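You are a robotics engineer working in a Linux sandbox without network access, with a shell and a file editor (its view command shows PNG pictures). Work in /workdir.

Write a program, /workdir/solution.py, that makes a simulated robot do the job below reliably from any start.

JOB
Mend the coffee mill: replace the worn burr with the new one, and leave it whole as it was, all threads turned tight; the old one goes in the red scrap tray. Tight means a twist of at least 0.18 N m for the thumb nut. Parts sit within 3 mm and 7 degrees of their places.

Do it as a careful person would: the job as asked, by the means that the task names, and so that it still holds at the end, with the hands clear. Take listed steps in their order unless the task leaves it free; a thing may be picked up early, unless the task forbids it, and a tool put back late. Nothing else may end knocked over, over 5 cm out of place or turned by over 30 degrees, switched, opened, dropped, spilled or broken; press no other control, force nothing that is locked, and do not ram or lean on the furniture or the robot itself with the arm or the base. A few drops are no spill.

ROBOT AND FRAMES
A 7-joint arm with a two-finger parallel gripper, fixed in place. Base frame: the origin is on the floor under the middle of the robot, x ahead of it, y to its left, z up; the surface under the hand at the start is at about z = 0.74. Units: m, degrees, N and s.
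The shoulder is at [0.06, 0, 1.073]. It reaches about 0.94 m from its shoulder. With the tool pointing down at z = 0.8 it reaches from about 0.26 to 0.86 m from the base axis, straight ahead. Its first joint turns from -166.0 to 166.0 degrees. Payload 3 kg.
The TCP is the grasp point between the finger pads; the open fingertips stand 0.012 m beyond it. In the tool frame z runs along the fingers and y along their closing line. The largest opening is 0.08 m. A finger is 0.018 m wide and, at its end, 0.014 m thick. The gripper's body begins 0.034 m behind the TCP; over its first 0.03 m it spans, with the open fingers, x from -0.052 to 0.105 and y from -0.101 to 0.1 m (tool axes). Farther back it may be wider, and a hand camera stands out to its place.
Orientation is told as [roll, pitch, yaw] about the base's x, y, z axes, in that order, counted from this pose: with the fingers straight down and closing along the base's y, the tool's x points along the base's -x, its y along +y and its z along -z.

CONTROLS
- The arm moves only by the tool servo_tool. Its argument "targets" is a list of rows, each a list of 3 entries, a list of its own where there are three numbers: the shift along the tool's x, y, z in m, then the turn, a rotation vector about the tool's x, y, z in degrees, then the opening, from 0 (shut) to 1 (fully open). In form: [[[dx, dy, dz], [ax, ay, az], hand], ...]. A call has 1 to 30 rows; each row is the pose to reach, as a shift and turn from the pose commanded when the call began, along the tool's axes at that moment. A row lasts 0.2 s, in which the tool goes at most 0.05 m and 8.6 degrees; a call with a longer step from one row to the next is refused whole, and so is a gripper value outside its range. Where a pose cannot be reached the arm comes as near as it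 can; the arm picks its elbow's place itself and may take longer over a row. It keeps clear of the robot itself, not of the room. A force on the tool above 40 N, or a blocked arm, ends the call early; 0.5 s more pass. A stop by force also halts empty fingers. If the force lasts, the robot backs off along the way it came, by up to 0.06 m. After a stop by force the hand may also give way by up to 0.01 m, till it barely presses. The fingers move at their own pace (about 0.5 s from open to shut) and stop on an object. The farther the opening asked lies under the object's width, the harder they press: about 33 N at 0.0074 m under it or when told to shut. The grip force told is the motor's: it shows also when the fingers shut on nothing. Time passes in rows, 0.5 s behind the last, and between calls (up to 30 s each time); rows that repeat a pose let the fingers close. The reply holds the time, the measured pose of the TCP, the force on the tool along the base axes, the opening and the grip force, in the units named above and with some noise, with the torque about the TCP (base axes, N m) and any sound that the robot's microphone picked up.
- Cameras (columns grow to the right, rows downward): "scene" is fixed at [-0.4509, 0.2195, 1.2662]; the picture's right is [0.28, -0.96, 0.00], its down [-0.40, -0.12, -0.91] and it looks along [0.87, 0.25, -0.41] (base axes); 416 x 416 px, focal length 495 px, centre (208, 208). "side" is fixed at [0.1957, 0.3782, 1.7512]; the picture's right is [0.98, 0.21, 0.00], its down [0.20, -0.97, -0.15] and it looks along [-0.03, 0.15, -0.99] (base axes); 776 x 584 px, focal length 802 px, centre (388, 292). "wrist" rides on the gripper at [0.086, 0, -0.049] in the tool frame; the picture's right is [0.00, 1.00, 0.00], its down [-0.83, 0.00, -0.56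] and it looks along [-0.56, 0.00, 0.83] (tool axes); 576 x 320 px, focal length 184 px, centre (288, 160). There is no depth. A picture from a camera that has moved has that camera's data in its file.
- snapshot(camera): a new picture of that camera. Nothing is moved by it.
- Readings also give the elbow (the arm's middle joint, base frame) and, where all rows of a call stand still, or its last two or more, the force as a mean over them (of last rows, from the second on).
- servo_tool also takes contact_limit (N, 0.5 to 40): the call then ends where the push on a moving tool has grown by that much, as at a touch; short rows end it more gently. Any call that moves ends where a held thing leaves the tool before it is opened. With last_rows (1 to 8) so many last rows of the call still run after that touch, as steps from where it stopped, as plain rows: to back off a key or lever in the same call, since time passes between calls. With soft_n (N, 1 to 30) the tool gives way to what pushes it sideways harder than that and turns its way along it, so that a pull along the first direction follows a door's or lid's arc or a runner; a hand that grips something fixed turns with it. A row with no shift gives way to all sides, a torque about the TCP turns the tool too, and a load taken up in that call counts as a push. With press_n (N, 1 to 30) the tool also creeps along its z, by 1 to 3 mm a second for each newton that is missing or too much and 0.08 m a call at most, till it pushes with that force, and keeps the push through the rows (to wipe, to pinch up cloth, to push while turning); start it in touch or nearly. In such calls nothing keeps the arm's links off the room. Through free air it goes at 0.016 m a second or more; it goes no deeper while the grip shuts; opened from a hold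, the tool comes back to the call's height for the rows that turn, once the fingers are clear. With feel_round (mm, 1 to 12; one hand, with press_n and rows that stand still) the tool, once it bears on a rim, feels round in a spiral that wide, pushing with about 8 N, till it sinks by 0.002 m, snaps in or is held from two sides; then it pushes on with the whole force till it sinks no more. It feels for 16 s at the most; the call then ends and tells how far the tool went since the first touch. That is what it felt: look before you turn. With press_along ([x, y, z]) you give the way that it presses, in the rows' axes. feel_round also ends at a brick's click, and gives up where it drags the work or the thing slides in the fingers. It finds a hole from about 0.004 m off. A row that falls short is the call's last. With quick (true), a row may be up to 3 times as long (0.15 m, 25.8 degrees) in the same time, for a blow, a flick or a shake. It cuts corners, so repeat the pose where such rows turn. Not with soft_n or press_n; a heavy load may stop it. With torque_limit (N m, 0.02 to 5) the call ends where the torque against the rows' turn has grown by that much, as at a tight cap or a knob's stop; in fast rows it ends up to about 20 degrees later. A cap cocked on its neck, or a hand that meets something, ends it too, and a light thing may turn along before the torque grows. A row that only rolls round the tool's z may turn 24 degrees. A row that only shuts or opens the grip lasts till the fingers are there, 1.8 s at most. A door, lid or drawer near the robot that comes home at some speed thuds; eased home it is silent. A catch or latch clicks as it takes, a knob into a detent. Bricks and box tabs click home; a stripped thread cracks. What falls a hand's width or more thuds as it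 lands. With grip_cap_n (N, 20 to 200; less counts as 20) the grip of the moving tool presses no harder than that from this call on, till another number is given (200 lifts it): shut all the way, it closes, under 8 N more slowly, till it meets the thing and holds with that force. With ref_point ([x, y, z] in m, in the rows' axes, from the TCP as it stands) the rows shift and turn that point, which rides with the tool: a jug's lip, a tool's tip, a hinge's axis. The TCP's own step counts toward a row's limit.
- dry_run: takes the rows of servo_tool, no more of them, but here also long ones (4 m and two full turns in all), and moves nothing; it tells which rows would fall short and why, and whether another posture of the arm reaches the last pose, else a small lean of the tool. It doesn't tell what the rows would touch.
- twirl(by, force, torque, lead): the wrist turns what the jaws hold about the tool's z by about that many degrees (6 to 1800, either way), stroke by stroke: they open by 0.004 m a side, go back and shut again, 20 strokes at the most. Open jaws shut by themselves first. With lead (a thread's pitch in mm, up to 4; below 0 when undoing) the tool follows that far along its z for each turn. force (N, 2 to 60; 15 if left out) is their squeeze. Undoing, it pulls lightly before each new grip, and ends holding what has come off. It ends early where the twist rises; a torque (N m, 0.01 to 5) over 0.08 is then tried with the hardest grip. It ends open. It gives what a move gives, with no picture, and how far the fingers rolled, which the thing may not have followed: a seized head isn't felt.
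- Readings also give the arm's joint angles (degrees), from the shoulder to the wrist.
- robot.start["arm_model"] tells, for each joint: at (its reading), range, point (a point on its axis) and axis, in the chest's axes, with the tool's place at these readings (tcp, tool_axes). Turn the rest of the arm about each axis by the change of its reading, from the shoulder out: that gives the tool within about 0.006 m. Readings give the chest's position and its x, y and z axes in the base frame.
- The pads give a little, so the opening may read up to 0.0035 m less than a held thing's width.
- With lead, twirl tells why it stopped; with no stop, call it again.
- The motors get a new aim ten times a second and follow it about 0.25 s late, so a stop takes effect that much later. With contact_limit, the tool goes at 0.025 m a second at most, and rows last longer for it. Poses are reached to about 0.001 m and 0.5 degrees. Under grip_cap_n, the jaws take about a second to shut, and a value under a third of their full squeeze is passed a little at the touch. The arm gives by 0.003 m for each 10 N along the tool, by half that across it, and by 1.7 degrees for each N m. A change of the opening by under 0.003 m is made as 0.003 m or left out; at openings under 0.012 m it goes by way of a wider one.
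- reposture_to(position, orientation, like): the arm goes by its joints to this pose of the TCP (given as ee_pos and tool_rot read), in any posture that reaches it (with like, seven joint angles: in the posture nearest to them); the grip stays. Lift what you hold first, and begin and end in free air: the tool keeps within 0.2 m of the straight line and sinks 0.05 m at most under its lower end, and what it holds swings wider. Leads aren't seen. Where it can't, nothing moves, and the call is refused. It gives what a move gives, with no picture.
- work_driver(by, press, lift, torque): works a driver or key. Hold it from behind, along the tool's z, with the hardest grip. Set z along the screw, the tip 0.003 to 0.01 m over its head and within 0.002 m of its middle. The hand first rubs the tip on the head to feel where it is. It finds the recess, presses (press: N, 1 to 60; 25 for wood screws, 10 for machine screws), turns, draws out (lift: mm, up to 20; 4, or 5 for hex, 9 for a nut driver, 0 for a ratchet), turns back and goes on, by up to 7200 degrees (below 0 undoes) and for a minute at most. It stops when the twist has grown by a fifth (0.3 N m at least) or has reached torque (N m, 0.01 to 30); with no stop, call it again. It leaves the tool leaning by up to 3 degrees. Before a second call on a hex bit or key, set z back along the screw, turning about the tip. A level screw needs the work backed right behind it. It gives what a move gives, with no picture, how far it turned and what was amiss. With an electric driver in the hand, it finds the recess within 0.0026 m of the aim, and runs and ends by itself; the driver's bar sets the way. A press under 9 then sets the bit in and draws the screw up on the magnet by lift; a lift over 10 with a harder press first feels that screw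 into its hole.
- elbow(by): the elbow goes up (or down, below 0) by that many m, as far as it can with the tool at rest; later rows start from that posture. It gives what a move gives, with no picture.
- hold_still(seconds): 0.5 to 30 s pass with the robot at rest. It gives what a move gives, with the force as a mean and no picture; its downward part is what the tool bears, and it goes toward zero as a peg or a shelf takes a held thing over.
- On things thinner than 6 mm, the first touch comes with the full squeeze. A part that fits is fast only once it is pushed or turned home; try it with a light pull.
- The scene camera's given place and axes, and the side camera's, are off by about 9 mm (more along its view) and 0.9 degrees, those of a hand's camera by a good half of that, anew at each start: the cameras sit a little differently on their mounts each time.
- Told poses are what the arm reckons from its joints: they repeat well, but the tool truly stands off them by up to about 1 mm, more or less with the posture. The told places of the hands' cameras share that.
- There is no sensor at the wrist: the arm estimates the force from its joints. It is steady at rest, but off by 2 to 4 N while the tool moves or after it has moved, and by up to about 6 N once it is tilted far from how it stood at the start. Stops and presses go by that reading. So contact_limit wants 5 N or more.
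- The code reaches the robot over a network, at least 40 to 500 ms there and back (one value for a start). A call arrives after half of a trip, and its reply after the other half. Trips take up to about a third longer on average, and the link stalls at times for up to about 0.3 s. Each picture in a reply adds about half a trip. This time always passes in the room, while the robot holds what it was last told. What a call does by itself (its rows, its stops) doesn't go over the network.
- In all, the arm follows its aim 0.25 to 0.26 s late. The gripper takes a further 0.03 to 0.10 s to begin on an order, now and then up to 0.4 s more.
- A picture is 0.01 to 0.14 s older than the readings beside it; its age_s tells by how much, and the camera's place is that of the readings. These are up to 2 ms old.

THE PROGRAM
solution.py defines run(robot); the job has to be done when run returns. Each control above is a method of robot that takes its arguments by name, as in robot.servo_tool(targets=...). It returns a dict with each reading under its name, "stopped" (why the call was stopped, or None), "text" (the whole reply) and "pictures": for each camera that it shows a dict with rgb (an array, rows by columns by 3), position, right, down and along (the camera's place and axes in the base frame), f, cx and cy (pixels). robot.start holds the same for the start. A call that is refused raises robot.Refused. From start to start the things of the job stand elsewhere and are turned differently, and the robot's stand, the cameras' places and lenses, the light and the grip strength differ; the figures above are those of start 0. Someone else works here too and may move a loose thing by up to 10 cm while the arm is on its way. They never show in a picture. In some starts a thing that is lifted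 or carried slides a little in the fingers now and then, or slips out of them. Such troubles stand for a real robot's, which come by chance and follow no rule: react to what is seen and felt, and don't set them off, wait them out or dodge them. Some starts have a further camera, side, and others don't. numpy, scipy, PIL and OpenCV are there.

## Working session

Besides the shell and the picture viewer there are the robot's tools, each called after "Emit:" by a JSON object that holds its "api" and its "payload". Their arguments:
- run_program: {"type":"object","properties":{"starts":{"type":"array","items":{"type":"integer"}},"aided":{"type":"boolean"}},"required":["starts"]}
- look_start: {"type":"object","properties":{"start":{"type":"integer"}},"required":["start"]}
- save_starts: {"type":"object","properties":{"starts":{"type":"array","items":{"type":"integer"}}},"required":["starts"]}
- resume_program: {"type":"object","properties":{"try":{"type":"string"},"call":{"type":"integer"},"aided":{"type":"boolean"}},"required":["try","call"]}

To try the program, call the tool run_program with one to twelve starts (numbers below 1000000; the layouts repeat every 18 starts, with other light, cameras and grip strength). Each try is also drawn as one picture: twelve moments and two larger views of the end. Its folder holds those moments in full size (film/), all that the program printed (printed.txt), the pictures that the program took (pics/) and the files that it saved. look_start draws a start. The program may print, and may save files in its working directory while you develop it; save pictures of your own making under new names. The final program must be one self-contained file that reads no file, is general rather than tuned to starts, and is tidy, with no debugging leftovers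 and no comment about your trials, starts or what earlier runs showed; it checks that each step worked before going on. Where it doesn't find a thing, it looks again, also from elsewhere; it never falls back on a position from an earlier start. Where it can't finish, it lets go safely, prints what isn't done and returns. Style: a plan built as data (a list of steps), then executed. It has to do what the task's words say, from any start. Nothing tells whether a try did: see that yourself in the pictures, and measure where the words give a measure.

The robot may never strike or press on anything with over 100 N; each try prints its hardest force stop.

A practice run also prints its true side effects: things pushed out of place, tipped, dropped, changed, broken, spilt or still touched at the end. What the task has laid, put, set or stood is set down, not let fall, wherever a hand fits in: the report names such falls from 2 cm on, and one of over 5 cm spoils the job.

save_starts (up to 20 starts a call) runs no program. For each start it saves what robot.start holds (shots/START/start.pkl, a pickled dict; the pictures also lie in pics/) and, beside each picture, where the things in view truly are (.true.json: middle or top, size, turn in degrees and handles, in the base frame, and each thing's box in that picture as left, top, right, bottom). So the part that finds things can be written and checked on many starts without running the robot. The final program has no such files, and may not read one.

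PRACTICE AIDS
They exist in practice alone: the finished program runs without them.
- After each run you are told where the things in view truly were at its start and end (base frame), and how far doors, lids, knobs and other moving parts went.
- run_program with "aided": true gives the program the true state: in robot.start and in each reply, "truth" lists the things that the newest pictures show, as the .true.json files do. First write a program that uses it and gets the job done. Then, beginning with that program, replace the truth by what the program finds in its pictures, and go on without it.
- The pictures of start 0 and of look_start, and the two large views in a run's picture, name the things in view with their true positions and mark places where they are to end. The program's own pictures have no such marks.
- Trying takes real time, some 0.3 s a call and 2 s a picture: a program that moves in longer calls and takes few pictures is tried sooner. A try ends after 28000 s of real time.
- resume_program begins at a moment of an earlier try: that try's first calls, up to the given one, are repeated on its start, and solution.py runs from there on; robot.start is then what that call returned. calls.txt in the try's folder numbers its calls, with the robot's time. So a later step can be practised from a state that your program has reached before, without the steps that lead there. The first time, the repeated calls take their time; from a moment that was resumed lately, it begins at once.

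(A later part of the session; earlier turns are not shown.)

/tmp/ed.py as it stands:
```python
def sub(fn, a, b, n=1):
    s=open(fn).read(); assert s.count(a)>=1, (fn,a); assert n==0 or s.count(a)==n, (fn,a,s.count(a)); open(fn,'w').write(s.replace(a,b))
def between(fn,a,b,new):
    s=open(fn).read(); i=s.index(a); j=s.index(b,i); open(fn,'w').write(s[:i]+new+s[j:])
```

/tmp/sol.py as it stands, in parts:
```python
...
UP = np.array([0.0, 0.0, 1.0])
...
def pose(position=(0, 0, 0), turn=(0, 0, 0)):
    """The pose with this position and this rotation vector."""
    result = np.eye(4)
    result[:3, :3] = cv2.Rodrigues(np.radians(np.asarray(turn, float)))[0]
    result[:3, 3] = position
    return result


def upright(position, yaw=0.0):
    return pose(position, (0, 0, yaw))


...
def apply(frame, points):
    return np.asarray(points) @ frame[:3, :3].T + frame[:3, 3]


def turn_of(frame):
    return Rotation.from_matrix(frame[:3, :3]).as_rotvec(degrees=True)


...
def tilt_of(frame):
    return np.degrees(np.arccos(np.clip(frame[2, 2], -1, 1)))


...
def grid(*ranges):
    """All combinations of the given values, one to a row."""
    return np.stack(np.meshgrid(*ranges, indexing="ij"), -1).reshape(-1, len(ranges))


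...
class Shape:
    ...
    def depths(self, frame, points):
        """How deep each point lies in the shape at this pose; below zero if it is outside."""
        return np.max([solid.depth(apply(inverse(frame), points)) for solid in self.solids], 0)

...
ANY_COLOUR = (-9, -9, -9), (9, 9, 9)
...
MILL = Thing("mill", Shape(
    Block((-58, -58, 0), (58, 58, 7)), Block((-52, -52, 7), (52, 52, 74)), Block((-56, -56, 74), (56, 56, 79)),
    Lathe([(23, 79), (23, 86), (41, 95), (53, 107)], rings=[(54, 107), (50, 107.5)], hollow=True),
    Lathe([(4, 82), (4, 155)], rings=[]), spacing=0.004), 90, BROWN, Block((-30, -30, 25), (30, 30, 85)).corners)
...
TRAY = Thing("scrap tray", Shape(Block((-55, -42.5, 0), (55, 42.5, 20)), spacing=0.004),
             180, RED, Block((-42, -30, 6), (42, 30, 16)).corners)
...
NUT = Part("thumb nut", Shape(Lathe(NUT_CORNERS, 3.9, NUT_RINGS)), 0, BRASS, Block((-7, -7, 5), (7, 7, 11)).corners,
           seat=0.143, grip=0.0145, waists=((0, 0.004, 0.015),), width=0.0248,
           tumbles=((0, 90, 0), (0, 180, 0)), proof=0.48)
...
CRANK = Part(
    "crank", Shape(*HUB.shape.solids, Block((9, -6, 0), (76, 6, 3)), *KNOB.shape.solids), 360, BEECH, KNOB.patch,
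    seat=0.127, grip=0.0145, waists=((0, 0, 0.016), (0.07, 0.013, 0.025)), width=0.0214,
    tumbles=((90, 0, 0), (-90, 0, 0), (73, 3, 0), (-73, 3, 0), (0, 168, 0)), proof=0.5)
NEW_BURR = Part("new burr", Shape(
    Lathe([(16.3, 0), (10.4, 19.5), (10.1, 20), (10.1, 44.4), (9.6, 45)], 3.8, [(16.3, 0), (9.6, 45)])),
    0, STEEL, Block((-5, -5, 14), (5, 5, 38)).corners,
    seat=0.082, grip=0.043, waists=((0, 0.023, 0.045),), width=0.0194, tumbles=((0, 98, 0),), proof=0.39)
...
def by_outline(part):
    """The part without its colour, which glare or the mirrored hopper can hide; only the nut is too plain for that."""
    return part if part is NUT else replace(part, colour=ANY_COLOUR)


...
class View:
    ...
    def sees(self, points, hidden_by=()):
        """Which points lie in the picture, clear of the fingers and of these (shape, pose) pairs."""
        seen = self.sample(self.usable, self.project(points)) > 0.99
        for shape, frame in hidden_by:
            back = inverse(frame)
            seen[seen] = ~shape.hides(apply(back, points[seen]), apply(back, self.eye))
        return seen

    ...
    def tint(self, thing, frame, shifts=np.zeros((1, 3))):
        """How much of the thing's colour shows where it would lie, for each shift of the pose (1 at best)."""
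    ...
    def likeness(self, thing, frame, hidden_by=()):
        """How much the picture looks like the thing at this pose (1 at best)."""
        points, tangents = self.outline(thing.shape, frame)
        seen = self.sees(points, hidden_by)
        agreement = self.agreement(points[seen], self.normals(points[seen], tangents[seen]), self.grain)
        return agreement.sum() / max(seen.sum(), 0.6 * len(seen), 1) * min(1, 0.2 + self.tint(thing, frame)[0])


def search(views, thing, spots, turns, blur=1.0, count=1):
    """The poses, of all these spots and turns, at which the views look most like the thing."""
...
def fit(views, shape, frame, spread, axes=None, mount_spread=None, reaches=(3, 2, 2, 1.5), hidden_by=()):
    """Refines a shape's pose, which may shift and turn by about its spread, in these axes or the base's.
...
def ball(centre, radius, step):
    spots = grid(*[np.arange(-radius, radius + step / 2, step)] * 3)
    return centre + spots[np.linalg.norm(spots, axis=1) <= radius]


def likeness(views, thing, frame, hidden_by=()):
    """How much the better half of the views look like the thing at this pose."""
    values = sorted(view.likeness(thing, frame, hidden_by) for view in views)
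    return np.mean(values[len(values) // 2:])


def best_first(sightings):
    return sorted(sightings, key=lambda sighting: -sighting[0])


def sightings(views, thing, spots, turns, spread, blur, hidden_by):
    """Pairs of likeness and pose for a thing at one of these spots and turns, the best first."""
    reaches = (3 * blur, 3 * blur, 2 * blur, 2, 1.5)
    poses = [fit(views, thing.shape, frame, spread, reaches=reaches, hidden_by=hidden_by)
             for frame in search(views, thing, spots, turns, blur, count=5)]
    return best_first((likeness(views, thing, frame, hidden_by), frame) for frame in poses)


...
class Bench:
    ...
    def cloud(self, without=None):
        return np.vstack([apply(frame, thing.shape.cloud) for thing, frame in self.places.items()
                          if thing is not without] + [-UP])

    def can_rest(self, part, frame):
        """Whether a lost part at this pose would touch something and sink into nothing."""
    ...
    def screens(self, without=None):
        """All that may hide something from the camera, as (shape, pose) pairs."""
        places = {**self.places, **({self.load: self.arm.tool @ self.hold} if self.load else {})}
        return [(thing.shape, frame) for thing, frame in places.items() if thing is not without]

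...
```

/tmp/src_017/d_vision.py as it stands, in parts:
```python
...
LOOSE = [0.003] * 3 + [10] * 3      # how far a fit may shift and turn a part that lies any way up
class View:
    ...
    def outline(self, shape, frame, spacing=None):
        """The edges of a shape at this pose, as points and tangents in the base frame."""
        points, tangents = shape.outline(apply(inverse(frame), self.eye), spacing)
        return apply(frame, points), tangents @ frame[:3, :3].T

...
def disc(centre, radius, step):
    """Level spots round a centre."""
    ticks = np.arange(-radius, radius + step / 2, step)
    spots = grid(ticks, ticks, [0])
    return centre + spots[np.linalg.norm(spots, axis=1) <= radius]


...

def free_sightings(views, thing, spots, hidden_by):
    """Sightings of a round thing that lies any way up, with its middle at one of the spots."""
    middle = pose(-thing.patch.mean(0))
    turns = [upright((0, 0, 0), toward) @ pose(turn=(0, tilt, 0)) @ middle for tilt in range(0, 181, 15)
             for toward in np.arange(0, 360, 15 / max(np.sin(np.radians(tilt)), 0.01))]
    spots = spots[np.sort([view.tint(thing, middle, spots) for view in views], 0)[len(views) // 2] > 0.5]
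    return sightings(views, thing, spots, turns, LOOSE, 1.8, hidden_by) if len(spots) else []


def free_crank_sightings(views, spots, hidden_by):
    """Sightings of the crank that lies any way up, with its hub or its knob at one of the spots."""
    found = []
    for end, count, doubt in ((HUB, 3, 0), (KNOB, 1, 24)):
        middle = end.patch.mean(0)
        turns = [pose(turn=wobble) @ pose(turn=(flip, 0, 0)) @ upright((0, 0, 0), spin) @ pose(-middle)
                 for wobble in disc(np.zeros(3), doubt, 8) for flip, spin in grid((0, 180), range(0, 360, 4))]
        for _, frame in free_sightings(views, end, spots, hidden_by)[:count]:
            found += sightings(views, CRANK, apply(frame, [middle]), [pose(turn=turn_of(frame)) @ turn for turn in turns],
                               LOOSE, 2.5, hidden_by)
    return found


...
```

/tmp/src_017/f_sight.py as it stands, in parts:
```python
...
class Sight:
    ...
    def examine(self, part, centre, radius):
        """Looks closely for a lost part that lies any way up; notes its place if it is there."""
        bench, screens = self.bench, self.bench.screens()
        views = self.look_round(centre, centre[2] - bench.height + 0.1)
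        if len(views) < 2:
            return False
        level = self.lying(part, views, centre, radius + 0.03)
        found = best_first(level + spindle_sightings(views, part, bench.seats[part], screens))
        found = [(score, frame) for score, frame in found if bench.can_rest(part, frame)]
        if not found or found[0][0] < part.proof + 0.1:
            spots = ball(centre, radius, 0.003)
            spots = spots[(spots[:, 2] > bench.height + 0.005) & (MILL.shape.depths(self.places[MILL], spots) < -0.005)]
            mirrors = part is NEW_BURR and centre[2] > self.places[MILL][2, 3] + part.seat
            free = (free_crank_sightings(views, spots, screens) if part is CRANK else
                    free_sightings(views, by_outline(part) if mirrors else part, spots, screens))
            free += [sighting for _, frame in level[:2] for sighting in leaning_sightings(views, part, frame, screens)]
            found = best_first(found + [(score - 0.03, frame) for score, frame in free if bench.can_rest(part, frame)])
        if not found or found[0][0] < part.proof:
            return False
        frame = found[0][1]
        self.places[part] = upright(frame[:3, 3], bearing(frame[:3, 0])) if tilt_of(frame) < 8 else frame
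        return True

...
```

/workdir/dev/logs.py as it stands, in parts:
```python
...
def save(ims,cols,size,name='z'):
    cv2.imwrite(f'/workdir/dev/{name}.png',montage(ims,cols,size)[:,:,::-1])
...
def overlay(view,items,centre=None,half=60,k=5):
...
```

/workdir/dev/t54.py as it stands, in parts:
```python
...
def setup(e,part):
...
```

```bash
cd /workdir/dev; cat > t55.py <<'EOF'
from t54 import *
def free(views, thing, spots, hidden_by, gate):
    middle = S.pose(-thing.patch.mean(0))
    turns = [S.upright((0, 0, 0), toward) @ S.pose(turn=(0, tilt, 0)) @ middle for tilt in range(0, 181, 15)
             for toward in np.arange(0, 360, 15 / max(np.sin(np.radians(tilt)), 0.01))]
    spots = spots[np.sort([view.tint(thing, middle, spots) for view in views], 0)[len(views) // 2] > gate]
    return (S.sightings(views, thing, spots, turns, S.LOOSE, 1.8, hidden_by) if len(spots) else []),len(spots)
k=int(sys.argv[1]); H=[e for e in G if e['hop'] and not(e['run']=='016_start49' and e['call']>150)]
H.sort(key=lambda e:not e['run'].startswith('017'))
for i,e in enumerate(H):
    if i%2!=k: continue
    job,V=setup(e,S.NUT); mill=e['mill']; b=job.bench; t=time.time()
    spots=S.ball(mill[:3,3]+(0,0,.1),.033,.002); spots=spots[(abs(spots[:,2]-mill[2,3]-.1)<.009)&(np.linalg.norm((spots-mill[:3,3])[:,:2],axis=1)>.011)]
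    x=e['now'].get('thumb nut'); res=[]
    f,n=free(V,S.NUT,spots,b.screens(),.3)
    f=[(s,fr) for s,fr in f if b.can_rest(S.NUT,fr)]
    res.append([(round(float(s),2),round(S.tilt_of(fr)),x and round(float(np.linalg.norm(S.apply(fr,(0,0,.0075))-x['centre'])),3)) for s,fr in f[:3]])
    print(e['run'],e['call'],x and (x['tilt'],round(x['centre'][2]-.74,3)),res,n,'%.0fs'%(time.time()-t),flush=True)
EOF
(timeout 560 python t55.py 0 > /tmp/a0.txt & timeout 560 python t55.py 1 > /tmp/a1.txt; wait); sort /tmp/a0.txt /tmp/a1.txt
```

```text
013_start18 184 (0, 0.007) [[(0.14, 105, 0.225), (0.12, 79, 0.205), (0.11, 43, 0.181)]] 589 2s
013_start20 201 (0, 0.007) [[(0.18, 119, 0.216), (0.1, 17, 0.181)]] 20 1s
013_start20 233 (0, 0.007) [[(0.19, 120, 0.215), (0.1, 19, 0.183)]] 59 1s
013_start20 351 (0, 0.007) [[(0.11, 58, 0.225), (0.1, 20, 0.188)]] 71 1s
014_start33 154 (0, 0.007) [[]] 13 0s
014_start33 167 (0, 0.007) [[]] 19 1s
014_start33 192 (0, 0.007) [[]] 20 0s
014_start36 150 (0, 0.007) [[(0.12, 98, 0.243), (0.12, 175, 0.226)]] 119 1s
014_start36 236 (0, 0.007) [[(0.09, 54, 0.236), (0.06, 69, 0.206)]] 89 1s
014_start40 162 (0, 0.007) [[(0.23, 118, 0.215), (0.19, 114, 0.181), (0.1, 114, 0.22)]] 1091 3s
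014_start41 114 (0, 0.007) [[(0.28, 136, 0.209), (0.16, 115, 0.195), (0.12, 122, 0.218)]] 1696 3s
015_start36 289 (0, 0.15) [[(0.07, 3, 0.053)]] 341 2s
015_start42 112 (0, 0.007) [[(0.15, 107, 0.187)]] 2055 4s
015_start46 341 (0, 0.15) [[(0.2, 119, 0.059), (0.19, 103, 0.054), (0.11, 13, 0.052)]] 1811 3s
016_start49 146 (0, 0.007) [[(0.23, 74, 0.216)]] 5 0s
016_start54 27 (0, 0.15) [[(0.04, 115, 0.05), (0.01, 59, 0.057)]] 503 2s
016_start54 454 (0, 0.15) [[(0.17, 118, 0.047), (0.07, 62, 0.052), (0.05, 64, 0.056)]] 279 2s
016_start55 168 (0, 0.007) [[(0.13, 172, 0.198), (0.03, 108, 0.22)]] 122 1s
016_start56 123 (0, 0.007) [[(0.22, 78, 0.183), (0.12, 62, 0.182)]] 2170 4s
016_start58 129 (0, 0.007) [[(0.01, 113, 0.184)]] 26 1s
017_start1 104 (104, 0.101) [[(0.29, 117, 0.001)]] 604 2s
017_start1 165 (104, 0.101) [[]] 714 2s
017_start10 104 (104, 0.101) [[]] 812 2s
017_start10 164 (104, 0.101) [[(0.14, 69, 0.013)]] 1169 2s
017_start12 101 (87, 0.102) [[(0.55, 86, 0.001)]] 931 2s
017_start12 284 (180, 0.007) [[(0.07, 10, 0.174)]] 59 1s
017_start2 103 (25, 0.098) [[(0.32, 160, 0.003), (0.15, 112, 0.034), (0.13, 61, 0.047)]] 336 2s
017_start2 198 (95, 0.096) [[(0.22, 99, 0.009), (0.08, 92, 0.024), (0.08, 93, 0.021)]] 2233 4s
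017_start2 240 (95, 0.096) [[(0.26, 171, 0.022), (0.08, 92, 0.02)]] 2394 4s
017_start2 264 (95, 0.096) [[(0.2, 14, 0.03), (0.19, 91, 0.006), (0.09, 104, 0.017)]] 1599 3s
017_start3 102 (157, 0.099) [[(0.62, 158, 0.002), (0.14, 102, 0.053), (0.1, 107, 0.033)]] 1111 3s
017_start3 157 (164, 0.096) [[(0.57, 174, 0.003), (0.29, 120, 0.041), (0.15, 17, 0.023)]] 3002 5s
017_start3 229 (164, 0.096) [[(0.6, 163, 0.002), (0.17, 93, 0.02), (0.17, 109, 0.042)]] 2317 4s
017_start4 102 (108, 0.102) [[(0.4, 106, 0.003), (0.05, 130, 0.025)]] 1443 3s
017_start4 165 (108, 0.102) [[(0.09, 136, 0.019), (0.05, 26, 0.028)]] 1607 4s
017_start5 104 (90, 0.093) [[(0.07, 151, 0.09)]] 106 1s
017_start5 167 (90, 0.093) [[(0.04, 104, 0.062)]] 867 2s
017_start6 104 (151, 0.105) [[(0.56, 42, 0.003), (0.18, 58, 0.055)]] 1145 3s
017_start6 170 (151, 0.104) [[(0.53, 16, 0.003), (0.1, 108, 0.04)]] 2754 4s
017_start6 264 (151, 0.104) [[(0.59, 26, 0.003), (0.22, 118, 0.051), (0.13, 50, 0.045)]] 2592 4s
017_start6 283 (155, 0.104) [[(0.75, 160, 0.002), (0.18, 110, 0.053), (0.08, 104, 0.044)]] 4097 7s
017_start7 102 (23, 0.098) [[(0.49, 27, 0.001), (0.11, 81, 0.02)]] 1693 5s
017_start7 153 (45, 0.011) [[(0.11, 94, 0.15)]] 380 2s
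017_start7 176 (45, 0.011) [[]] 857 4s
017_start8 103 (103, 0.102) [[(0.21, 60, 0.007)]] 958 2s
017_start8 177 (104, 0.102) [[(0.31, 38, 0.009), (0.06, 93, 0.043)]] 1491 4s
017_start8 218 (39, 0.099) [[(0.53, 41, 0.003), (0.22, 96, 0.03), (0.08, 87, 0.021)]] 1605 3s
```

```bash
cd /workdir/dev; cat > t56.py <<'EOF'
from t54 import *
ANY=S.replace(S.NUT,colour=S.ANY_COLOUR)
middle = S.pose(-S.NUT.patch.mean(0))
turns = [S.upright((0, 0, 0), toward) @ S.pose(turn=(0, tilt, 0)) @ middle for tilt in range(0, 181, 15)
             for toward in np.arange(0, 360, 15 / max(np.sin(np.radians(tilt)), 0.01))]
k=int(sys.argv[1]); H=[e for e in G if e['hop'] and not(e['run']=='016_start49' and e['call']>150)]
H.sort(key=lambda e:not e['run'].startswith('017'))
for i,e in enumerate(H):
    if i%2!=k: continue
    job,V=setup(e,S.NUT); mill=e['mill']; b=job.bench; t=time.time(); sc=b.screens()
    spots=S.ball(mill[:3,3]+(0,0,.1),.033,.002); spots=spots[(abs(spots[:,2]-mill[2,3]-.1)<.007)&(np.linalg.norm((spots-mill[:3,3])[:,:2],axis=1)>.011)]
    x=e['now'].get('thumb nut')
    seen=np.array([v.sees(spots,sc) for v in V]); tint=np.array([v.tint(S.NUT,middle,spots) for v in V])
    m=(tint*seen).sum(0)/np.maximum(seen.sum(0),2); c=spots[m.argmax()]
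    near=S.ball(c,.009,.0015)
    f=[]
    for fr in S.search(V,ANY,near,turns,1.2):
        for g in (fr,fr@S.pose((0,0,.019),(180,0,0))):
            g=S.fit(V,S.NUT.shape,g,S.LOOSE,reaches=(4,3,2,2,1.5),hidden_by=sc); f.append((S.likeness(V,ANY,g,sc),g))
    f=_=S.best_first(f)
    print(e['run'],e['call'],x and (x['tilt'],round(x['centre'][2]-.74,3)),'m %.2f d %.3f'%(m.max(),np.linalg.norm(c-x['centre']) if x else -1),[(round(float(s),2),round(float(S.likeness(V,S.NUT,fr,sc)),2),round(S.tilt_of(fr)),x and round(float(np.linalg.norm(S.apply(fr,(0,0,.0075))-x['centre'])),3),bool(b.can_rest(S.NUT,fr))) for s,fr in f[:3]],'%.0fs'%(time.time()-t),flush=True)
EOF
(timeout 560 python t56.py 0 > /tmp/a0.txt & timeout 560 python t56.py 1 > /tmp/a1.txt; wait); sort /tmp/a0.txt /tmp/a1.txt
```

```text
013_start18 184 (0, 0.007) m 0.49 d 0.209 [(0.33, 0.11, 41, 0.208, False), (0.19, 0.08, 122, 0.21, False)] 4s
013_start20 201 (0, 0.007) m 0.35 d 0.222 [(0.33, 0.1, 171, 0.213, False), (0.32, 0.09, 4, 0.211, False)] 3s
013_start20 233 (0, 0.007) m 0.33 d 0.210 [(0.3, 0.11, 57, 0.216, False), (0.2, 0.07, 121, 0.214, True)] 3s
013_start20 351 (0, 0.007) m 0.36 d 0.220 [(0.28, 0.14, 120, 0.212, False), (0.19, 0.07, 63, 0.214, True)] 3s
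014_start33 154 (0, 0.007) m 0.31 d 0.196 [(0.38, 0.17, 9, 0.196, False), (0.35, 0.15, 172, 0.197, False)] 3s
014_start33 167 (0, 0.007) m 0.27 d 0.192 [(0.42, 0.15, 7, 0.195, False), (0.41, 0.12, 174, 0.197, True)] 3s
014_start33 192 (0, 0.007) m 0.39 d 0.192 [(0.38, 0.15, 11, 0.196, False), (0.31, 0.13, 169, 0.197, False)] 3s
014_start36 150 (0, 0.007) m 0.39 d 0.206 [(0.34, 0.15, 175, 0.21, False), (0.32, 0.15, 4, 0.208, False)] 4s
014_start36 236 (0, 0.007) m 0.41 d 0.229 [(0.32, 0.14, 121, 0.223, True), (0.31, 0.15, 54, 0.22, True)] 4s
014_start40 162 (0, 0.007) m 0.48 d 0.194 [(0.21, 0.11, 90, 0.198, True), (0.16, 0.07, 91, 0.198, True)] 4s
014_start41 114 (0, 0.007) m 0.63 d 0.208 [(0.52, 0.27, 73, 0.214, True), (0.41, 0.21, 107, 0.212, True)] 4s
015_start36 289 (0, 0.15) m 0.43 d 0.050 [(0.3, 0.11, 56, 0.041, True), (0.25, 0.11, 120, 0.04, True)] 3s
015_start42 112 (0, 0.007) m 0.60 d 0.188 [(0.31, 0.21, 73, 0.182, True), (0.26, 0.2, 102, 0.184, True)] 4s
015_start46 341 (0, 0.15) m 0.63 d 0.063 [(0.33, 0.09, 54, 0.071, False), (0.2, 0.06, 122, 0.07, True)] 3s
016_start49 146 (0, 0.007) m 0.29 d 0.220 [(0.4, 0.13, 83, 0.223, False), (0.25, 0.07, 99, 0.223, False)] 3s
016_start54 27 (0, 0.15) m 0.43 d 0.048 [(0.31, 0.27, 86, 0.057, False), (0.28, 0.23, 88, 0.055, False)] 3s
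016_start54 454 (0, 0.15) m 0.41 d 0.063 [(0.29, 0.09, 63, 0.07, False), (0.21, 0.07, 116, 0.069, False)] 3s
016_start55 168 (0, 0.007) m 0.41 d 0.218 [(0.38, 0.16, 59, 0.214, True), (0.11, 0.04, 112, 0.216, True)] 3s
016_start56 123 (0, 0.007) m 0.56 d 0.179 [(0.38, 0.18, 32, 0.186, True), (0.31, 0.17, 141, 0.188, True)] 3s
016_start58 129 (0, 0.007) m 0.27 d 0.182 [(0.27, 0.11, 124, 0.184, False), (0.15, 0.05, 54, 0.184, True)] 3s
017_start1 104 (104, 0.101) m 0.68 d 0.007 [(0.26, 0.22, 95, 0.003, True), (0.24, 0.17, 83, 0.004, True)] 4s
017_start1 165 (104, 0.101) m 0.65 d 0.006 [(0.35, 0.3, 23, 0.003, False), (0.28, 0.24, 150, 0.003, False)] 3s
017_start10 104 (104, 0.101) m 0.74 d 0.009 [(0.39, 0.23, 6, 0.011, True), (0.3, 0.16, 159, 0.015, False)] 4s
017_start10 164 (104, 0.101) m 0.73 d 0.007 [(0.6, 0.41, 84, 0.016, False), (0.51, 0.34, 97, 0.012, False)] 3s
017_start12 101 (87, 0.102) m 0.78 d 0.002 [(0.34, 0.29, 60, 0.006, True), (0.22, 0.14, 120, 0.01, True)] 3s
017_start12 284 (180, 0.007) m 0.35 d 0.187 [(0.41, 0.22, 77, 0.179, False), (0.35, 0.17, 103, 0.177, False)] 3s
017_start2 103 (25, 0.098) m 0.59 d 0.039 [(0.34, 0.19, 126, 0.038, False), (0.17, 0.11, 53, 0.037, True)] 4s
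017_start2 198 (95, 0.096) m 0.64 d 0.011 [(0.35, 0.26, 34, 0.002, False), (0.35, 0.24, 138, 0.004, False)] 4s
017_start2 240 (95, 0.096) m 0.78 d 0.011 [(0.37, 0.32, 131, 0.005, False), (0.32, 0.25, 47, 0.001, True)] 4s
017_start2 264 (95, 0.096) m 0.58 d 0.020 [(0.29, 0.18, 172, 0.022, True), (0.23, 0.15, 2, 0.019, True)] 4s
017_start3 102 (157, 0.099) m 0.81 d 0.007 [(0.64, 0.6, 155, 0.002, True), (0.59, 0.54, 29, 0.003, True)] 4s
017_start3 157 (164, 0.096) m 0.72 d 0.006 [(0.57, 0.57, 175, 0.003, True), (0.48, 0.47, 11, 0.005, True)] 3s
017_start3 229 (164, 0.096) m 0.85 d 0.004 [(0.67, 0.67, 20, 0.002, True), (0.61, 0.61, 159, 0.001, True)] 4s
017_start4 102 (108, 0.102) m 0.79 d 0.013 [(0.27, 0.15, 3, 0.012, False), (0.19, 0.07, 177, 0.016, False)] 4s
017_start4 165 (108, 0.102) m 0.71 d 0.005 [(0.25, 0.16, 74, 0.007, True), (0.25, 0.22, 105, 0.004, False)] 3s
017_start5 104 (90, 0.093) m 0.44 d 0.085 [(0.25, 0.09, 79, 0.08, True), (0.21, 0.08, 101, 0.076, True)] 3s
017_start5 167 (90, 0.093) m 0.45 d 0.093 [(0.32, 0.2, 124, 0.092, True), (0.18, 0.13, 53, 0.089, True)] 4s
017_start6 104 (151, 0.105) m 0.76 d 0.011 [(0.77, 0.51, 156, 0.002, True), (0.74, 0.56, 25, 0.003, True)] 4s
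017_start6 170 (151, 0.104) m 0.79 d 0.012 [(0.79, 0.54, 157, 0.001, True), (0.75, 0.55, 23, 0.003, True)] 3s
017_start6 264 (151, 0.104) m 0.79 d 0.011 [(0.78, 0.53, 157, 0.002, True), (0.73, 0.53, 24, 0.003, True)] 3s
017_start6 283 (155, 0.104) m 0.91 d 0.004 [(0.83, 0.75, 161, 0.002, True), (0.73, 0.66, 12, 0.003, True)] 4s
017_start7 102 (23, 0.098) m 0.70 d 0.005 [(0.68, 0.51, 26, 0.002, True), (0.53, 0.42, 160, 0.003, True)] 4s
017_start7 153 (45, 0.011) m 0.54 d 0.131 [(0.27, 0.14, 117, 0.133, True), (0.26, 0.15, 61, 0.133, True)] 4s
017_start7 176 (45, 0.011) m 0.51 d 0.131 [(0.35, 0.17, 17, 0.131, False), (0.34, 0.17, 163, 0.134, False)] 4s
017_start8 103 (103, 0.102) m 0.85 d 0.004 [(0.51, 0.4, 113, 0.004, True), (0.44, 0.37, 69, 0.004, True)] 4s
017_start8 177 (104, 0.102) m 0.81 d 0.004 [(0.41, 0.35, 28, 0.003, False), (0.37, 0.33, 150, 0.004, False)] 4s
017_start8 218 (39, 0.099) m 0.87 d 0.006 [(0.53, 0.49, 39, 0.002, True), (0.48, 0.45, 145, 0.002, True)] 5s
```

```bash
cd /workdir/dev; python - <<'EOF'
s=open('t56.py').read()
s=s.replace("    near=S.ball(c,.009,.0015)\n","    near=S.ball(c,.013,.0018); near=near[S.MILL.shape.depths(mill,near)<-.005]\n    near=near[np.min([-t.depths(fr,near) for t,fr in sc if t is not S.TRAY.shape],0)>.004]\n    V=[v for v in V if v.sees(near,sc).mean()>.45] or V\n")
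s=s.replace("S.search(V,ANY,near,turns,1.2)","S.search(V,ANY,near,turns,1.0,3)").replace("H.sort(","H=[e for e in H if e['run'].startswith('017') or e['run'] in ('014_start41','015_start42','015_start46','016_start56')]\nH.sort(")
s=s.replace("'%.0fs'%(time.time()-t)","len(V),'%.0fs'%(time.time()-t)")
open('t57.py','w').write(s)
EOF
(timeout 560 python t57.py 0 > /tmp/a0.txt & timeout 560 python t57.py 1 > /tmp/a1.txt; wait); sort /tmp/a0.txt /tmp/a1.txt
```

```text
014_start41 114 (0, 0.007) m 0.63 d 0.208 [(0.52, 0.27, 72, 0.214, True), (0.4, 0.2, 107, 0.212, True), (0.38, 0.26, 43, 0.208, False)] 3 5s
015_start42 112 (0, 0.007) m 0.60 d 0.188 [(0.32, 0.24, 56, 0.193, True), (0.26, 0.17, 76, 0.181, True), (0.26, 0.19, 139, 0.192, False)] 3 8s
015_start46 341 (0, 0.15) m 0.63 d 0.063 [(0.35, 0.12, 112, 0.072, True), (0.3, 0.23, 111, 0.056, True), (0.24, 0.14, 63, 0.055, True)] 2 4s
016_start56 123 (0, 0.007) m 0.56 d 0.179 [(0.44, 0.23, 60, 0.183, False), (0.43, 0.27, 13, 0.182, True), (0.43, 0.28, 114, 0.181, True)] 3 6s
017_start1 104 (104, 0.101) m 0.68 d 0.007 [(0.54, 0.54, 101, 0.001, True), (0.41, 0.36, 81, 0.005, True), (0.35, 0.22, 49, 0.014, False)] 2 3s
017_start1 165 (104, 0.101) m 0.65 d 0.006 [(0.51, 0.51, 100, 0.001, True), (0.41, 0.41, 82, 0.005, True), (0.33, 0.19, 105, 0.015, False)] 2 3s
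017_start10 104 (104, 0.101) m 0.74 d 0.009 [(0.52, 0.37, 75, 0.006, True), (0.51, 0.33, 102, 0.002, True), (0.34, 0.26, 148, 0.018, True)] 2 3s
017_start10 164 (104, 0.101) m 0.73 d 0.007 [(0.53, 0.43, 103, 0.001, True), (0.51, 0.43, 75, 0.006, True), (0.5, 0.27, 87, 0.017, True)] 2 3s
017_start12 101 (87, 0.102) m 0.78 d 0.002 [(0.58, 0.57, 98, 0.004, True), (0.57, 0.57, 77, 0.001, True), (0.43, 0.19, 53, 0.015, False)] 2 4s
017_start12 284 (180, 0.007) m 0.35 d 0.187 [(0.51, 0.15, 152, 0.192, True), (0.45, 0.17, 8, 0.177, False), (0.38, 0.16, 75, 0.201, True)] 2 2s
017_start2 103 (25, 0.098) m 0.59 d 0.039 [(0.47, 0.17, 105, 0.049, True), (0.43, 0.38, 142, 0.042, True), (0.38, 0.16, 67, 0.048, True)] 2 4s
017_start2 198 (95, 0.096) m 0.64 d 0.011 [(0.44, 0.15, 23, 0.014, True), (0.37, 0.25, 137, 0.004, False), (0.31, 0.25, 85, 0.025, True)] 3 5s
017_start2 240 (95, 0.096) m 0.78 d 0.011 [(0.4, 0.32, 161, 0.003, True), (0.31, 0.27, 73, 0.011, True), (0.3, 0.21, 20, 0.019, True)] 3 5s
017_start2 264 (95, 0.096) m 0.58 d 0.020 [(0.32, 0.13, 94, 0.016, True), (0.3, 0.19, 119, 0.03, True), (0.3, 0.19, 171, 0.022, True)] 3 6s
017_start3 102 (157, 0.099) m 0.81 d 0.007 [(0.6, 0.55, 29, 0.003, True), (0.59, 0.57, 150, 0.001, True), (0.34, 0.21, 43, 0.016, True)] 3 9s
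017_start3 157 (164, 0.096) m 0.72 d 0.006 [(0.57, 0.57, 175, 0.003, True), (0.46, 0.45, 17, 0.005, True), (0.41, 0.23, 29, 0.013, True)] 3 9s
017_start3 229 (164, 0.096) m 0.85 d 0.004 [(0.64, 0.63, 165, 0.002, True), (0.63, 0.63, 6, 0.003, True), (0.39, 0.36, 33, 0.013, True)] 3 5s
017_start4 102 (108, 0.102) m 0.79 d 0.013 [(0.31, 0.16, 18, 0.01, True), (0.29, 0.21, 19, 0.005, True), (0.26, 0.17, 75, 0.019, True)] 3 4s
017_start4 165 (108, 0.102) m 0.71 d 0.005 [(0.39, 0.34, 109, 0.002, True), (0.36, 0.32, 65, 0.004, True), (0.32, 0.27, 29, 0.015, True)] 2 4s
017_start5 104 (90, 0.093) m 0.44 d 0.085 [(0.43, 0.11, 77, 0.08, True), (0.35, 0.16, 150, 0.092, True), (0.35, 0.09, 102, 0.077, True)] 2 4s
017_start5 167 (90, 0.093) m 0.45 d 0.093 [(0.32, 0.2, 124, 0.092, False), (0.31, 0.13, 61, 0.104, True), (0.27, 0.1, 123, 0.107, True)] 3 8s
017_start6 104 (151, 0.105) m 0.76 d 0.011 [(0.85, 0.53, 18, 0.003, True), (0.81, 0.52, 156, 0.002, True), (0.71, 0.37, 163, 0.01, True)] 2 4s
017_start6 170 (151, 0.104) m 0.79 d 0.012 [(0.82, 0.61, 156, 0.001, True), (0.79, 0.59, 27, 0.003, True), (0.76, 0.66, 21, 0.014, False)] 2 3s
017_start6 264 (151, 0.104) m 0.79 d 0.011 [(0.84, 0.69, 18, 0.003, True), (0.82, 0.47, 156, 0.008, True), (0.82, 0.61, 156, 0.002, True)] 2 3s
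017_start6 283 (155, 0.104) m 0.91 d 0.004 [(0.85, 0.85, 161, 0.002, True), (0.79, 0.79, 18, 0.004, True), (0.55, 0.55, 115, 0.01, True)] 2 6s
017_start7 102 (23, 0.098) m 0.70 d 0.005 [(0.69, 0.51, 25, 0.001, True), (0.53, 0.36, 52, 0.011, True), (0.5, 0.4, 153, 0.004, True)] 3 5s
017_start7 153 (45, 0.011) m 0.54 d 0.131 [(0.4, 0.19, 122, 0.135, True), (0.38, 0.19, 54, 0.136, True), (0.25, 0.11, 83, 0.142, True)] 3 4s
017_start7 176 (45, 0.011) m 0.51 d 0.131 [(0.42, 0.09, 59, 0.126, True), (0.39, 0.2, 53, 0.136, False), (0.38, 0.29, 90, 0.134, True)] 3 4s
017_start8 103 (103, 0.102) m 0.85 d 0.004 [(0.51, 0.4, 114, 0.004, True), (0.44, 0.37, 69, 0.004, True), (0.35, 0.26, 32, 0.009, True)] 3 5s
017_start8 177 (104, 0.102) m 0.81 d 0.004 [(0.42, 0.36, 28, 0.003, False), (0.38, 0.31, 104, 0.015, True), (0.35, 0.32, 154, 0.004, False)] 3 5s
017_start8 218 (39, 0.099) m 0.87 d 0.006 [(0.56, 0.52, 41, 0.003, True), (0.48, 0.45, 145, 0.003, True), (0.37, 0.29, 55, 0.015, True)] 3 7s
```

```bash
cd /workdir/runs; for r in 013 014 015 016; do ls -d ${r}_* | wc -l; done; grep -a -h -o "SLIP [a-z ]* at [0-9.]* from mill, z [0-9.]*" 01[3-6]_*/printed.txt | sort
```

```text
12
12
12
12
SLIP crank at 0.000 from mill, z 0.189
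SLIP crank at 0.000 from mill, z 0.190
SLIP crank at 0.052 from mill, z 0.188
SLIP crank at 0.061 from mill, z 0.179
SLIP crank at 0.118 from mill, z 0.208
SLIP crank at 0.175 from mill, z 0.154
SLIP crank at 0.201 from mill, z 0.162
SLIP crank at 0.215 from mill, z 0.140
SLIP new burr at 0.014 from mill, z 0.218
SLIP new burr at 0.155 from mill, z 0.192
SLIP new burr at 0.155 from mill, z 0.193
SLIP new burr at 0.158 from mill, z 0.175
SLIP new burr at 0.165 from mill, z 0.167
SLIP thumb nut at 0.096 from mill, z 0.174
SLIP thumb nut at 0.123 from mill, z 0.175
SLIP worn burr at 0.000 from mill, z 0.202
```

```bash
cd /workdir/src; cat /tmp/ed.py; python - <<'EOF'
import sys; sys.path.insert(0,'/tmp')
from ed import *
between('d_vision.py','def free_sightings(','def free_crank_sightings(','''def free_sightings(views, thing, spots, hidden_by, blur=1.8):
    """Sightings of a round thing that lies any way up, with its middle at one of the spots."""
    middle = pose(-thing.patch.mean(0))
    turns = [upright((0, 0, 0), toward) @ pose(turn=(0, tilt, 0)) @ middle for tilt in range(0, 181, 15)
             for toward in np.arange(0, 360, 15 / max(np.sin(np.radians(tilt)), 0.01))]
    spots = spots[np.sort([view.tint(thing, middle, spots) for view in views], 0)[len(views) // 2] > 0.5]
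    return sightings(views, thing, spots, turns, LOOSE, blur, hidden_by) if len(spots) else []


def hopper_nut_sightings(views, mill, hidden_by):
    """Sightings of the nut deep in the hopper, where the copper spoils much of its colour and its outline."""
    spots = apply(mill, np.vstack([disc(UP * z, 0.033, 0.002) for z in (0.095, 0.098, 0.101, 0.104)]))
    seen = np.array([view.sees(spots, hidden_by) for view in views])
    tints = np.array([view.tint(NUT, pose(-NUT.patch.mean(0)), spots) for view in views])
    spots = ball(spots[np.argmax((tints * seen).sum(0) / np.maximum(seen.sum(0), 2))], 0.012, 0.0018)
    spots = spots[np.linalg.norm((spots - mill[:3, 3])[:, :2], axis=1) > 0.011]
    views = sorted(views, key=lambda view: view.sees(spots, hidden_by).sum())[-2:]
    return [(likeness(views, NUT, frame, hidden_by) + 0.15, frame)
            for _, frame in free_sightings(views, replace(NUT, colour=ANY_COLOUR), spots, hidden_by, blur=1)]


''')
EOF
sed -n '/^def free_sightings/,/^def leaning/p' d_vision.py | head -50
cd ../dev; cat > t58.py <<'EOF'
from t54 import *
k=int(sys.argv[1]); H=[e for e in G if e['hop'] and not(e['run']=='016_start49' and e['call']>150)]
H.sort(key=lambda e:not e['run'].startswith('017'))
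for i,e in enumerate(H):
    if i%2!=k: continue
    job,V=setup(e,S.NUT); mill=e['mill']; b=job.bench; t=time.time(); sc=b.screens()
    x=e['now'].get('thumb nut')
    f=S.best_first([(s,fr) for s,fr in S.hopper_nut_sightings(V,mill,sc) if b.can_rest(S.NUT,fr)])
    print(e['run'],e['call'],x and (x['tilt'],round(x['centre'][2]-.74,3)),[(round(float(s),2),round(S.tilt_of(fr)),x and round(float(np.linalg.norm(S.apply(fr,(0,0,.0075))-x['centre'])),3)) for s,fr in f[:2]],'%.0fs'%(time.time()-t),flush=True)
EOF
(timeout 560 python t58.py 0 > /tmp/a0.txt & timeout 560 python t58.py 1 > /tmp/a1.txt; wait); sort /tmp/a0.txt /tmp/a1.txt
```

```text
def sub(fn, a, b, n=1):
    s=open(fn).read(); assert s.count(a)>=1, (fn,a); assert n==0 or s.count(a)==n, (fn,a,s.count(a)); open(fn,'w').write(s.replace(a,b))
def between(fn,a,b,new):
    s=open(fn).read(); i=s.index(a); j=s.index(b,i); open(fn,'w').write(s[:i]+new+s[j:])
def free_sightings(views, thing, spots, hidden_by, blur=1.8):
    """Sightings of a round thing that lies any way up, with its middle at one of the spots."""
    middle = pose(-thing.patch.mean(0))
    turns = [upright((0, 0, 0), toward) @ pose(turn=(0, tilt, 0)) @ middle for tilt in range(0, 181, 15)
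             for toward in np.arange(0, 360, 15 / max(np.sin(np.radians(tilt)), 0.01))]
    spots = spots[np.sort([view.tint(thing, middle, spots) for view in views], 0)[len(views) // 2] > 0.5]
    return sightings(views, thing, spots, turns, LOOSE, blur, hidden_by) if len(spots) else []


def hopper_nut_sightings(views, mill, hidden_by):
    """Sightings of the nut deep in the hopper, where the copper spoils much of its colour and its outline."""
    spots = apply(mill, np.vstack([disc(UP * z, 0.033, 0.002) for z in (0.095, 0.098, 0.101, 0.104)]))
    seen = np.array([view.sees(spots, hidden_by) for view in views])
    tints = np.array([view.tint(NUT, pose(-NUT.patch.mean(0)), spots) for view in views])
    spots = ball(spots[np.argmax((tints * seen).sum(0) / np.maximum(seen.sum(0), 2))], 0.012, 0.0018)
    spots = spots[np.linalg.norm((spots - mill[:3, 3])[:, :2], axis=1) > 0.011]
    views = sorted(views, key=lambda view: view.sees(spots, hidden_by).sum())[-2:]
    return [(likeness(views, NUT, frame, hidden_by) + 0.15, frame)
            for _, frame in free_sightings(views, replace(NUT, colour=ANY_COLOUR), spots, hidden_by, blur=1)]


def free_crank_sightings(views, spots, hidden_by):
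    """Sightings of the crank that lies any way up, with its hub or its knob at one of the spots."""
    found = []
    for end, count, doubt in ((HUB, 3, 0), (KNOB, 1, 24)):
        middle = end.patch.mean(0)
        turns = [pose(turn=wobble) @ pose(turn=(flip, 0, 0)) @ upright((0, 0, 0), spin) @ pose(-middle)
                 for wobble in disc(np.zeros(3), doubt, 8) for flip, spin in grid((0, 180), range(0, 360, 4))]
        for _, frame in free_sightings(views, end, spots, hidden_by)[:count]:
            found += sightings(views, CRANK, apply(frame, [middle]), [pose(turn=turn_of(frame)) @ turn for turn in turns],
                               LOOSE, 2.5, hidden_by)
    return found


def leaning_sightings(views, part, frame, hidden_by):
013_start18 184 (0, 0.007) [(0.33, 115, 0.218), (0.27, 77, 0.221)] 4s
013_start20 201 (0, 0.007) [] 4s
013_start20 233 (0, 0.007) [(0.52, 59, 0.221), (0.37, 104, 0.21)] 5s
013_start20 351 (0, 0.007) [(0.31, 114, 0.22), (0.24, 75, 0.201)] 5s
014_start33 154 (0, 0.007) [(0.25, 87, 0.203), (0.19, 99, 0.196)] 4s
014_start33 167 (0, 0.007) [(0.36, 8, 0.192), (0.19, 81, 0.179)] 3s
014_start33 192 (0, 0.007) [] 4s
014_start36 150 (0, 0.007) [(0.35, 175, 0.208), (0.28, 91, 0.21)] 3s
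014_start36 236 (0, 0.007) [(0.31, 105, 0.229), (0.27, 94, 0.226)] 4s
014_start40 162 (0, 0.007) [(0.38, 62, 0.195), (0.36, 116, 0.193)] 3s
014_start41 114 (0, 0.007) [(0.41, 119, 0.207), (0.41, 75, 0.214)] 4s
015_start36 289 (0, 0.15) [(0.44, 61, 0.055), (0.33, 167, 0.062)] 4s
015_start42 112 (0, 0.007) [(0.43, 73, 0.184), (0.41, 67, 0.181)] 4s
015_start46 341 (0, 0.15) [(0.42, 116, 0.059), (0.39, 18, 0.056)] 5s
016_start49 146 (0, 0.007) [(0.33, 113, 0.237), (0.28, 165, 0.239)] 3s
016_start54 27 (0, 0.15) [(0.31, 76, 0.043), (0.2, 93, 0.051)] 4s
016_start54 454 (0, 0.15) [(0.29, 65, 0.066), (0.28, 144, 0.073)] 4s
016_start55 168 (0, 0.007) [(0.27, 72, 0.208)] 3s
016_start56 123 (0, 0.007) [(0.38, 62, 0.181), (0.36, 28, 0.186)] 4s
016_start58 129 (0, 0.007) [(0.26, 74, 0.185), (0.22, 23, 0.182)] 4s
017_start1 104 (104, 0.101) [(0.69, 101, 0.001), (0.36, 33, 0.016)] 4s
017_start1 165 (104, 0.101) [(0.66, 100, 0.001), (0.46, 144, 0.012)] 4s
017_start10 104 (104, 0.101) [(0.49, 102, 0.002), (0.28, 104, 0.018)] 4s
017_start10 164 (104, 0.101) [(0.6, 104, 0.001), (0.57, 13, 0.014)] 4s
017_start12 101 (87, 0.102) [(0.72, 77, 0.001), (0.47, 94, 0.012)] 5s
017_start12 284 (180, 0.007) [(0.28, 63, 0.157), (0.26, 83, 0.176)] 5s
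017_start2 103 (25, 0.098) [(0.49, 115, 0.04), (0.46, 73, 0.035)] 5s
017_start2 198 (95, 0.096) [(0.55, 19, 0.005), (0.54, 35, 0.015)] 3s
017_start2 240 (95, 0.096) [(0.46, 74, 0.015), (0.45, 64, 0.013)] 3s
017_start2 264 (95, 0.096) [(0.31, 122, 0.024), (0.31, 90, 0.014)] 4s
017_start3 102 (157, 0.099) [(0.76, 156, 0.002), (0.5, 65, 0.011)] 5s
017_start3 157 (164, 0.096) [(0.79, 176, 0.003), (0.39, 91, 0.014)] 5s
017_start3 229 (164, 0.096) [(0.91, 170, 0.001), (0.62, 21, 0.012)] 4s
017_start4 102 (108, 0.102) [(0.61, 105, 0.001), (0.34, 70, 0.019)] 4s
017_start4 165 (108, 0.102) [(0.49, 106, 0.002)] 4s
017_start5 104 (90, 0.093) [(0.34, 74, 0.088), (0.27, 18, 0.091)] 5s
017_start5 167 (90, 0.093) [(0.4, 114, 0.091), (0.32, 56, 0.102)] 4s
017_start6 104 (151, 0.105) [(0.67, 156, 0.002), (0.25, 122, 0.014)] 4s
017_start6 170 (151, 0.104) [(0.75, 157, 0.001), (0.32, 119, 0.013)] 4s
017_start6 264 (151, 0.104) [(0.68, 156, 0.002), (0.34, 88, 0.015)] 3s
017_start6 283 (155, 0.104) [(1.0, 161, 0.002), (0.89, 7, 0.01)] 5s
017_start7 102 (23, 0.098) [(0.6, 17, 0.011), (0.56, 30, 0.002)] 4s
017_start7 153 (45, 0.011) [(0.22, 72, 0.119)] 3s
017_start7 176 (45, 0.011) [(0.25, 71, 0.122)] 3s
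017_start8 103 (103, 0.102) [(0.59, 125, 0.006), (0.45, 34, 0.009)] 4s
017_start8 177 (104, 0.102) [(0.34, 160, 0.011)] 4s
017_start8 218 (39, 0.099) [(0.88, 41, 0.002), (0.86, 31, 0.012)] 4s
```

```bash
cd /workdir/src; python - <<'EOF'
import sys; sys.path.insert(0,'/tmp')
from ed import *
sub('d_vision.py','hidden_by) + 0.15, frame)','hidden_by) + 0.13, frame)')
sub('f_sight.py','''            mirrors = part is NEW_BURR and centre[2] > self.places[MILL][2, 3] + part.seat
            free = (free_crank_sightings(views, spots, screens) if part is CRANK else
                    free_sightings(views, by_outline(part) if mirrors else part, spots, screens))
''','''            in_hopper = centre[2] > self.places[MILL][2, 3] + NEW_BURR.seat
            free = (free_crank_sightings(views, spots, screens) if part is CRANK else
                    free_sightings(views, by_outline(part) if in_hopper and part is NEW_BURR else part, spots, screens))
            if in_hopper and part is NUT:
                free += hopper_nut_sightings(views, self.places[MILL], screens)
''')
EOF
cd ../dev; cat > t59.py <<'EOF'
from t54 import *
def free_crank(views, spots, hidden_by, model):
    found = []
    for end, count, doubt in ((S.HUB, 3, 0), (S.KNOB, 1, 24)):
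        middle = end.patch.mean(0)
        turns = [S.pose(turn=wobble) @ S.pose(turn=(flip, 0, 0)) @ S.upright((0, 0, 0), spin) @ S.pose(-middle)
                 for wobble in S.disc(np.zeros(3), doubt, 8) for flip, spin in S.grid((0, 180), range(0, 360, 4))]
        for s, frame in S.free_sightings(views, end, spots, hidden_by)[:count]:
            if DEBUG: print('   ',end.name,round(s,2),np.round(S.apply(frame,middle),3),round(S.tilt_of(frame)))
            found += S.sightings(views, model, S.apply(frame, [middle]), [S.pose(turn=S.turn_of(frame)) @ turn for turn in turns],
                               S.LOOSE, 2.5, hidden_by)
    return found
DEBUG=True
e=[e for e in G if e['run']=='017_start12' and e['call']==284][0]
job,V=setup(e,S.CRANK); mill=e['mill']; b=job.bench; sc=b.screens(); x=e['now']['mill crank']; print(x,mill[:3,3])
spots=S.ball(mill[:3,3]+(0,0,.11),.06,.003); spots=spots[(S.MILL.shape.depths(mill,spots)<-.005)]
t=time.time()
f=S.best_first(free_crank(V,spots,sc,S.by_outline(S.CRANK)))
mid=(S.CRANK.shape.cloud.min(0)+S.CRANK.shape.cloud.max(0))/2
print([(round(s,2),round(S.tilt_of(fr)),np.round(S.apply(fr,mid),3),b.can_rest(S.CRANK,fr)) for s,fr in f],time.time()-t)
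c=np.array(x['centre']); turns=[S.upright((0,0,0),a)@S.pose(turn=w)@S.pose(turn=(180,0,0))@S.pose(-mid) for a in range(0,360,5) for w in S.disc(np.zeros(3),6,6)]
f=S.sightings(V,S.by_outline(S.CRANK),S.ball(c,.006,.003),turns,S.LOOSE,2,sc); fr=f[0][1]
print(f[0][0],S.tilt_of(fr),S.apply(fr,(0,0,.008)),S.apply(fr,(.07,0,.019)),[v.tint(S.CRANK,fr) for v in V],[v.tint(S.HUB,fr) for v in V],[v.likeness(S.HUB,fr,sc) for v in V],b.can_rest(S.CRANK,fr))
save([('a',overlay(v,[(S.CRANK.shape,fr)],c,80,3)) for v in V],3,(480,480))
EOF
python t59.py
```

```text
{'name': 'mill crank', 'centre': [0.666, -0.01, 0.836], 'size': [0.092, 0.022, 0.031], 'yaw': -60.0, 'tilt': 177, 'foot_top_z': [0.818, 0.854]} [0.66949708 0.02924197 0.74      ]
    crank's hub 0.49 [0.649 0.019 0.845] 150
    crank's hub 0.25 [ 0.672 -0.019  0.859] 115
    crank's hub 0.22 [0.719 0.    0.853] 68
    crank's knob 0.49 [0.709 0.027 0.849] 134
[(np.float64(0.44), 29, array([ 0.663, -0.004,  0.869]), np.True_), (np.float64(0.42), 117, array([0.656, 0.007, 0.839]), np.False_), (np.float64(0.17), 110, array([0.693, 0.037, 0.814]), np.False_), (np.float64(0.17), 61, array([0.739, 0.028, 0.84 ]), np.True_)] 58.187331676483154
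0.6950182072135117 177.9781269527169 [0.64792865 0.01933273 0.84180391] [ 0.68296315 -0.04166571  0.83327312] [array([0.1420305], dtype=float32), array([0.64971185], dtype=float32), array([0.36700615], dtype=float32)] [array([0.82211596], dtype=float32), array([0.73065984], dtype=float32), array([0.33535853], dtype=float32)] [np.float64(0.602535693044706), np.float64(0.3581381920381539), np.float64(0.19051620734995772)] True
```

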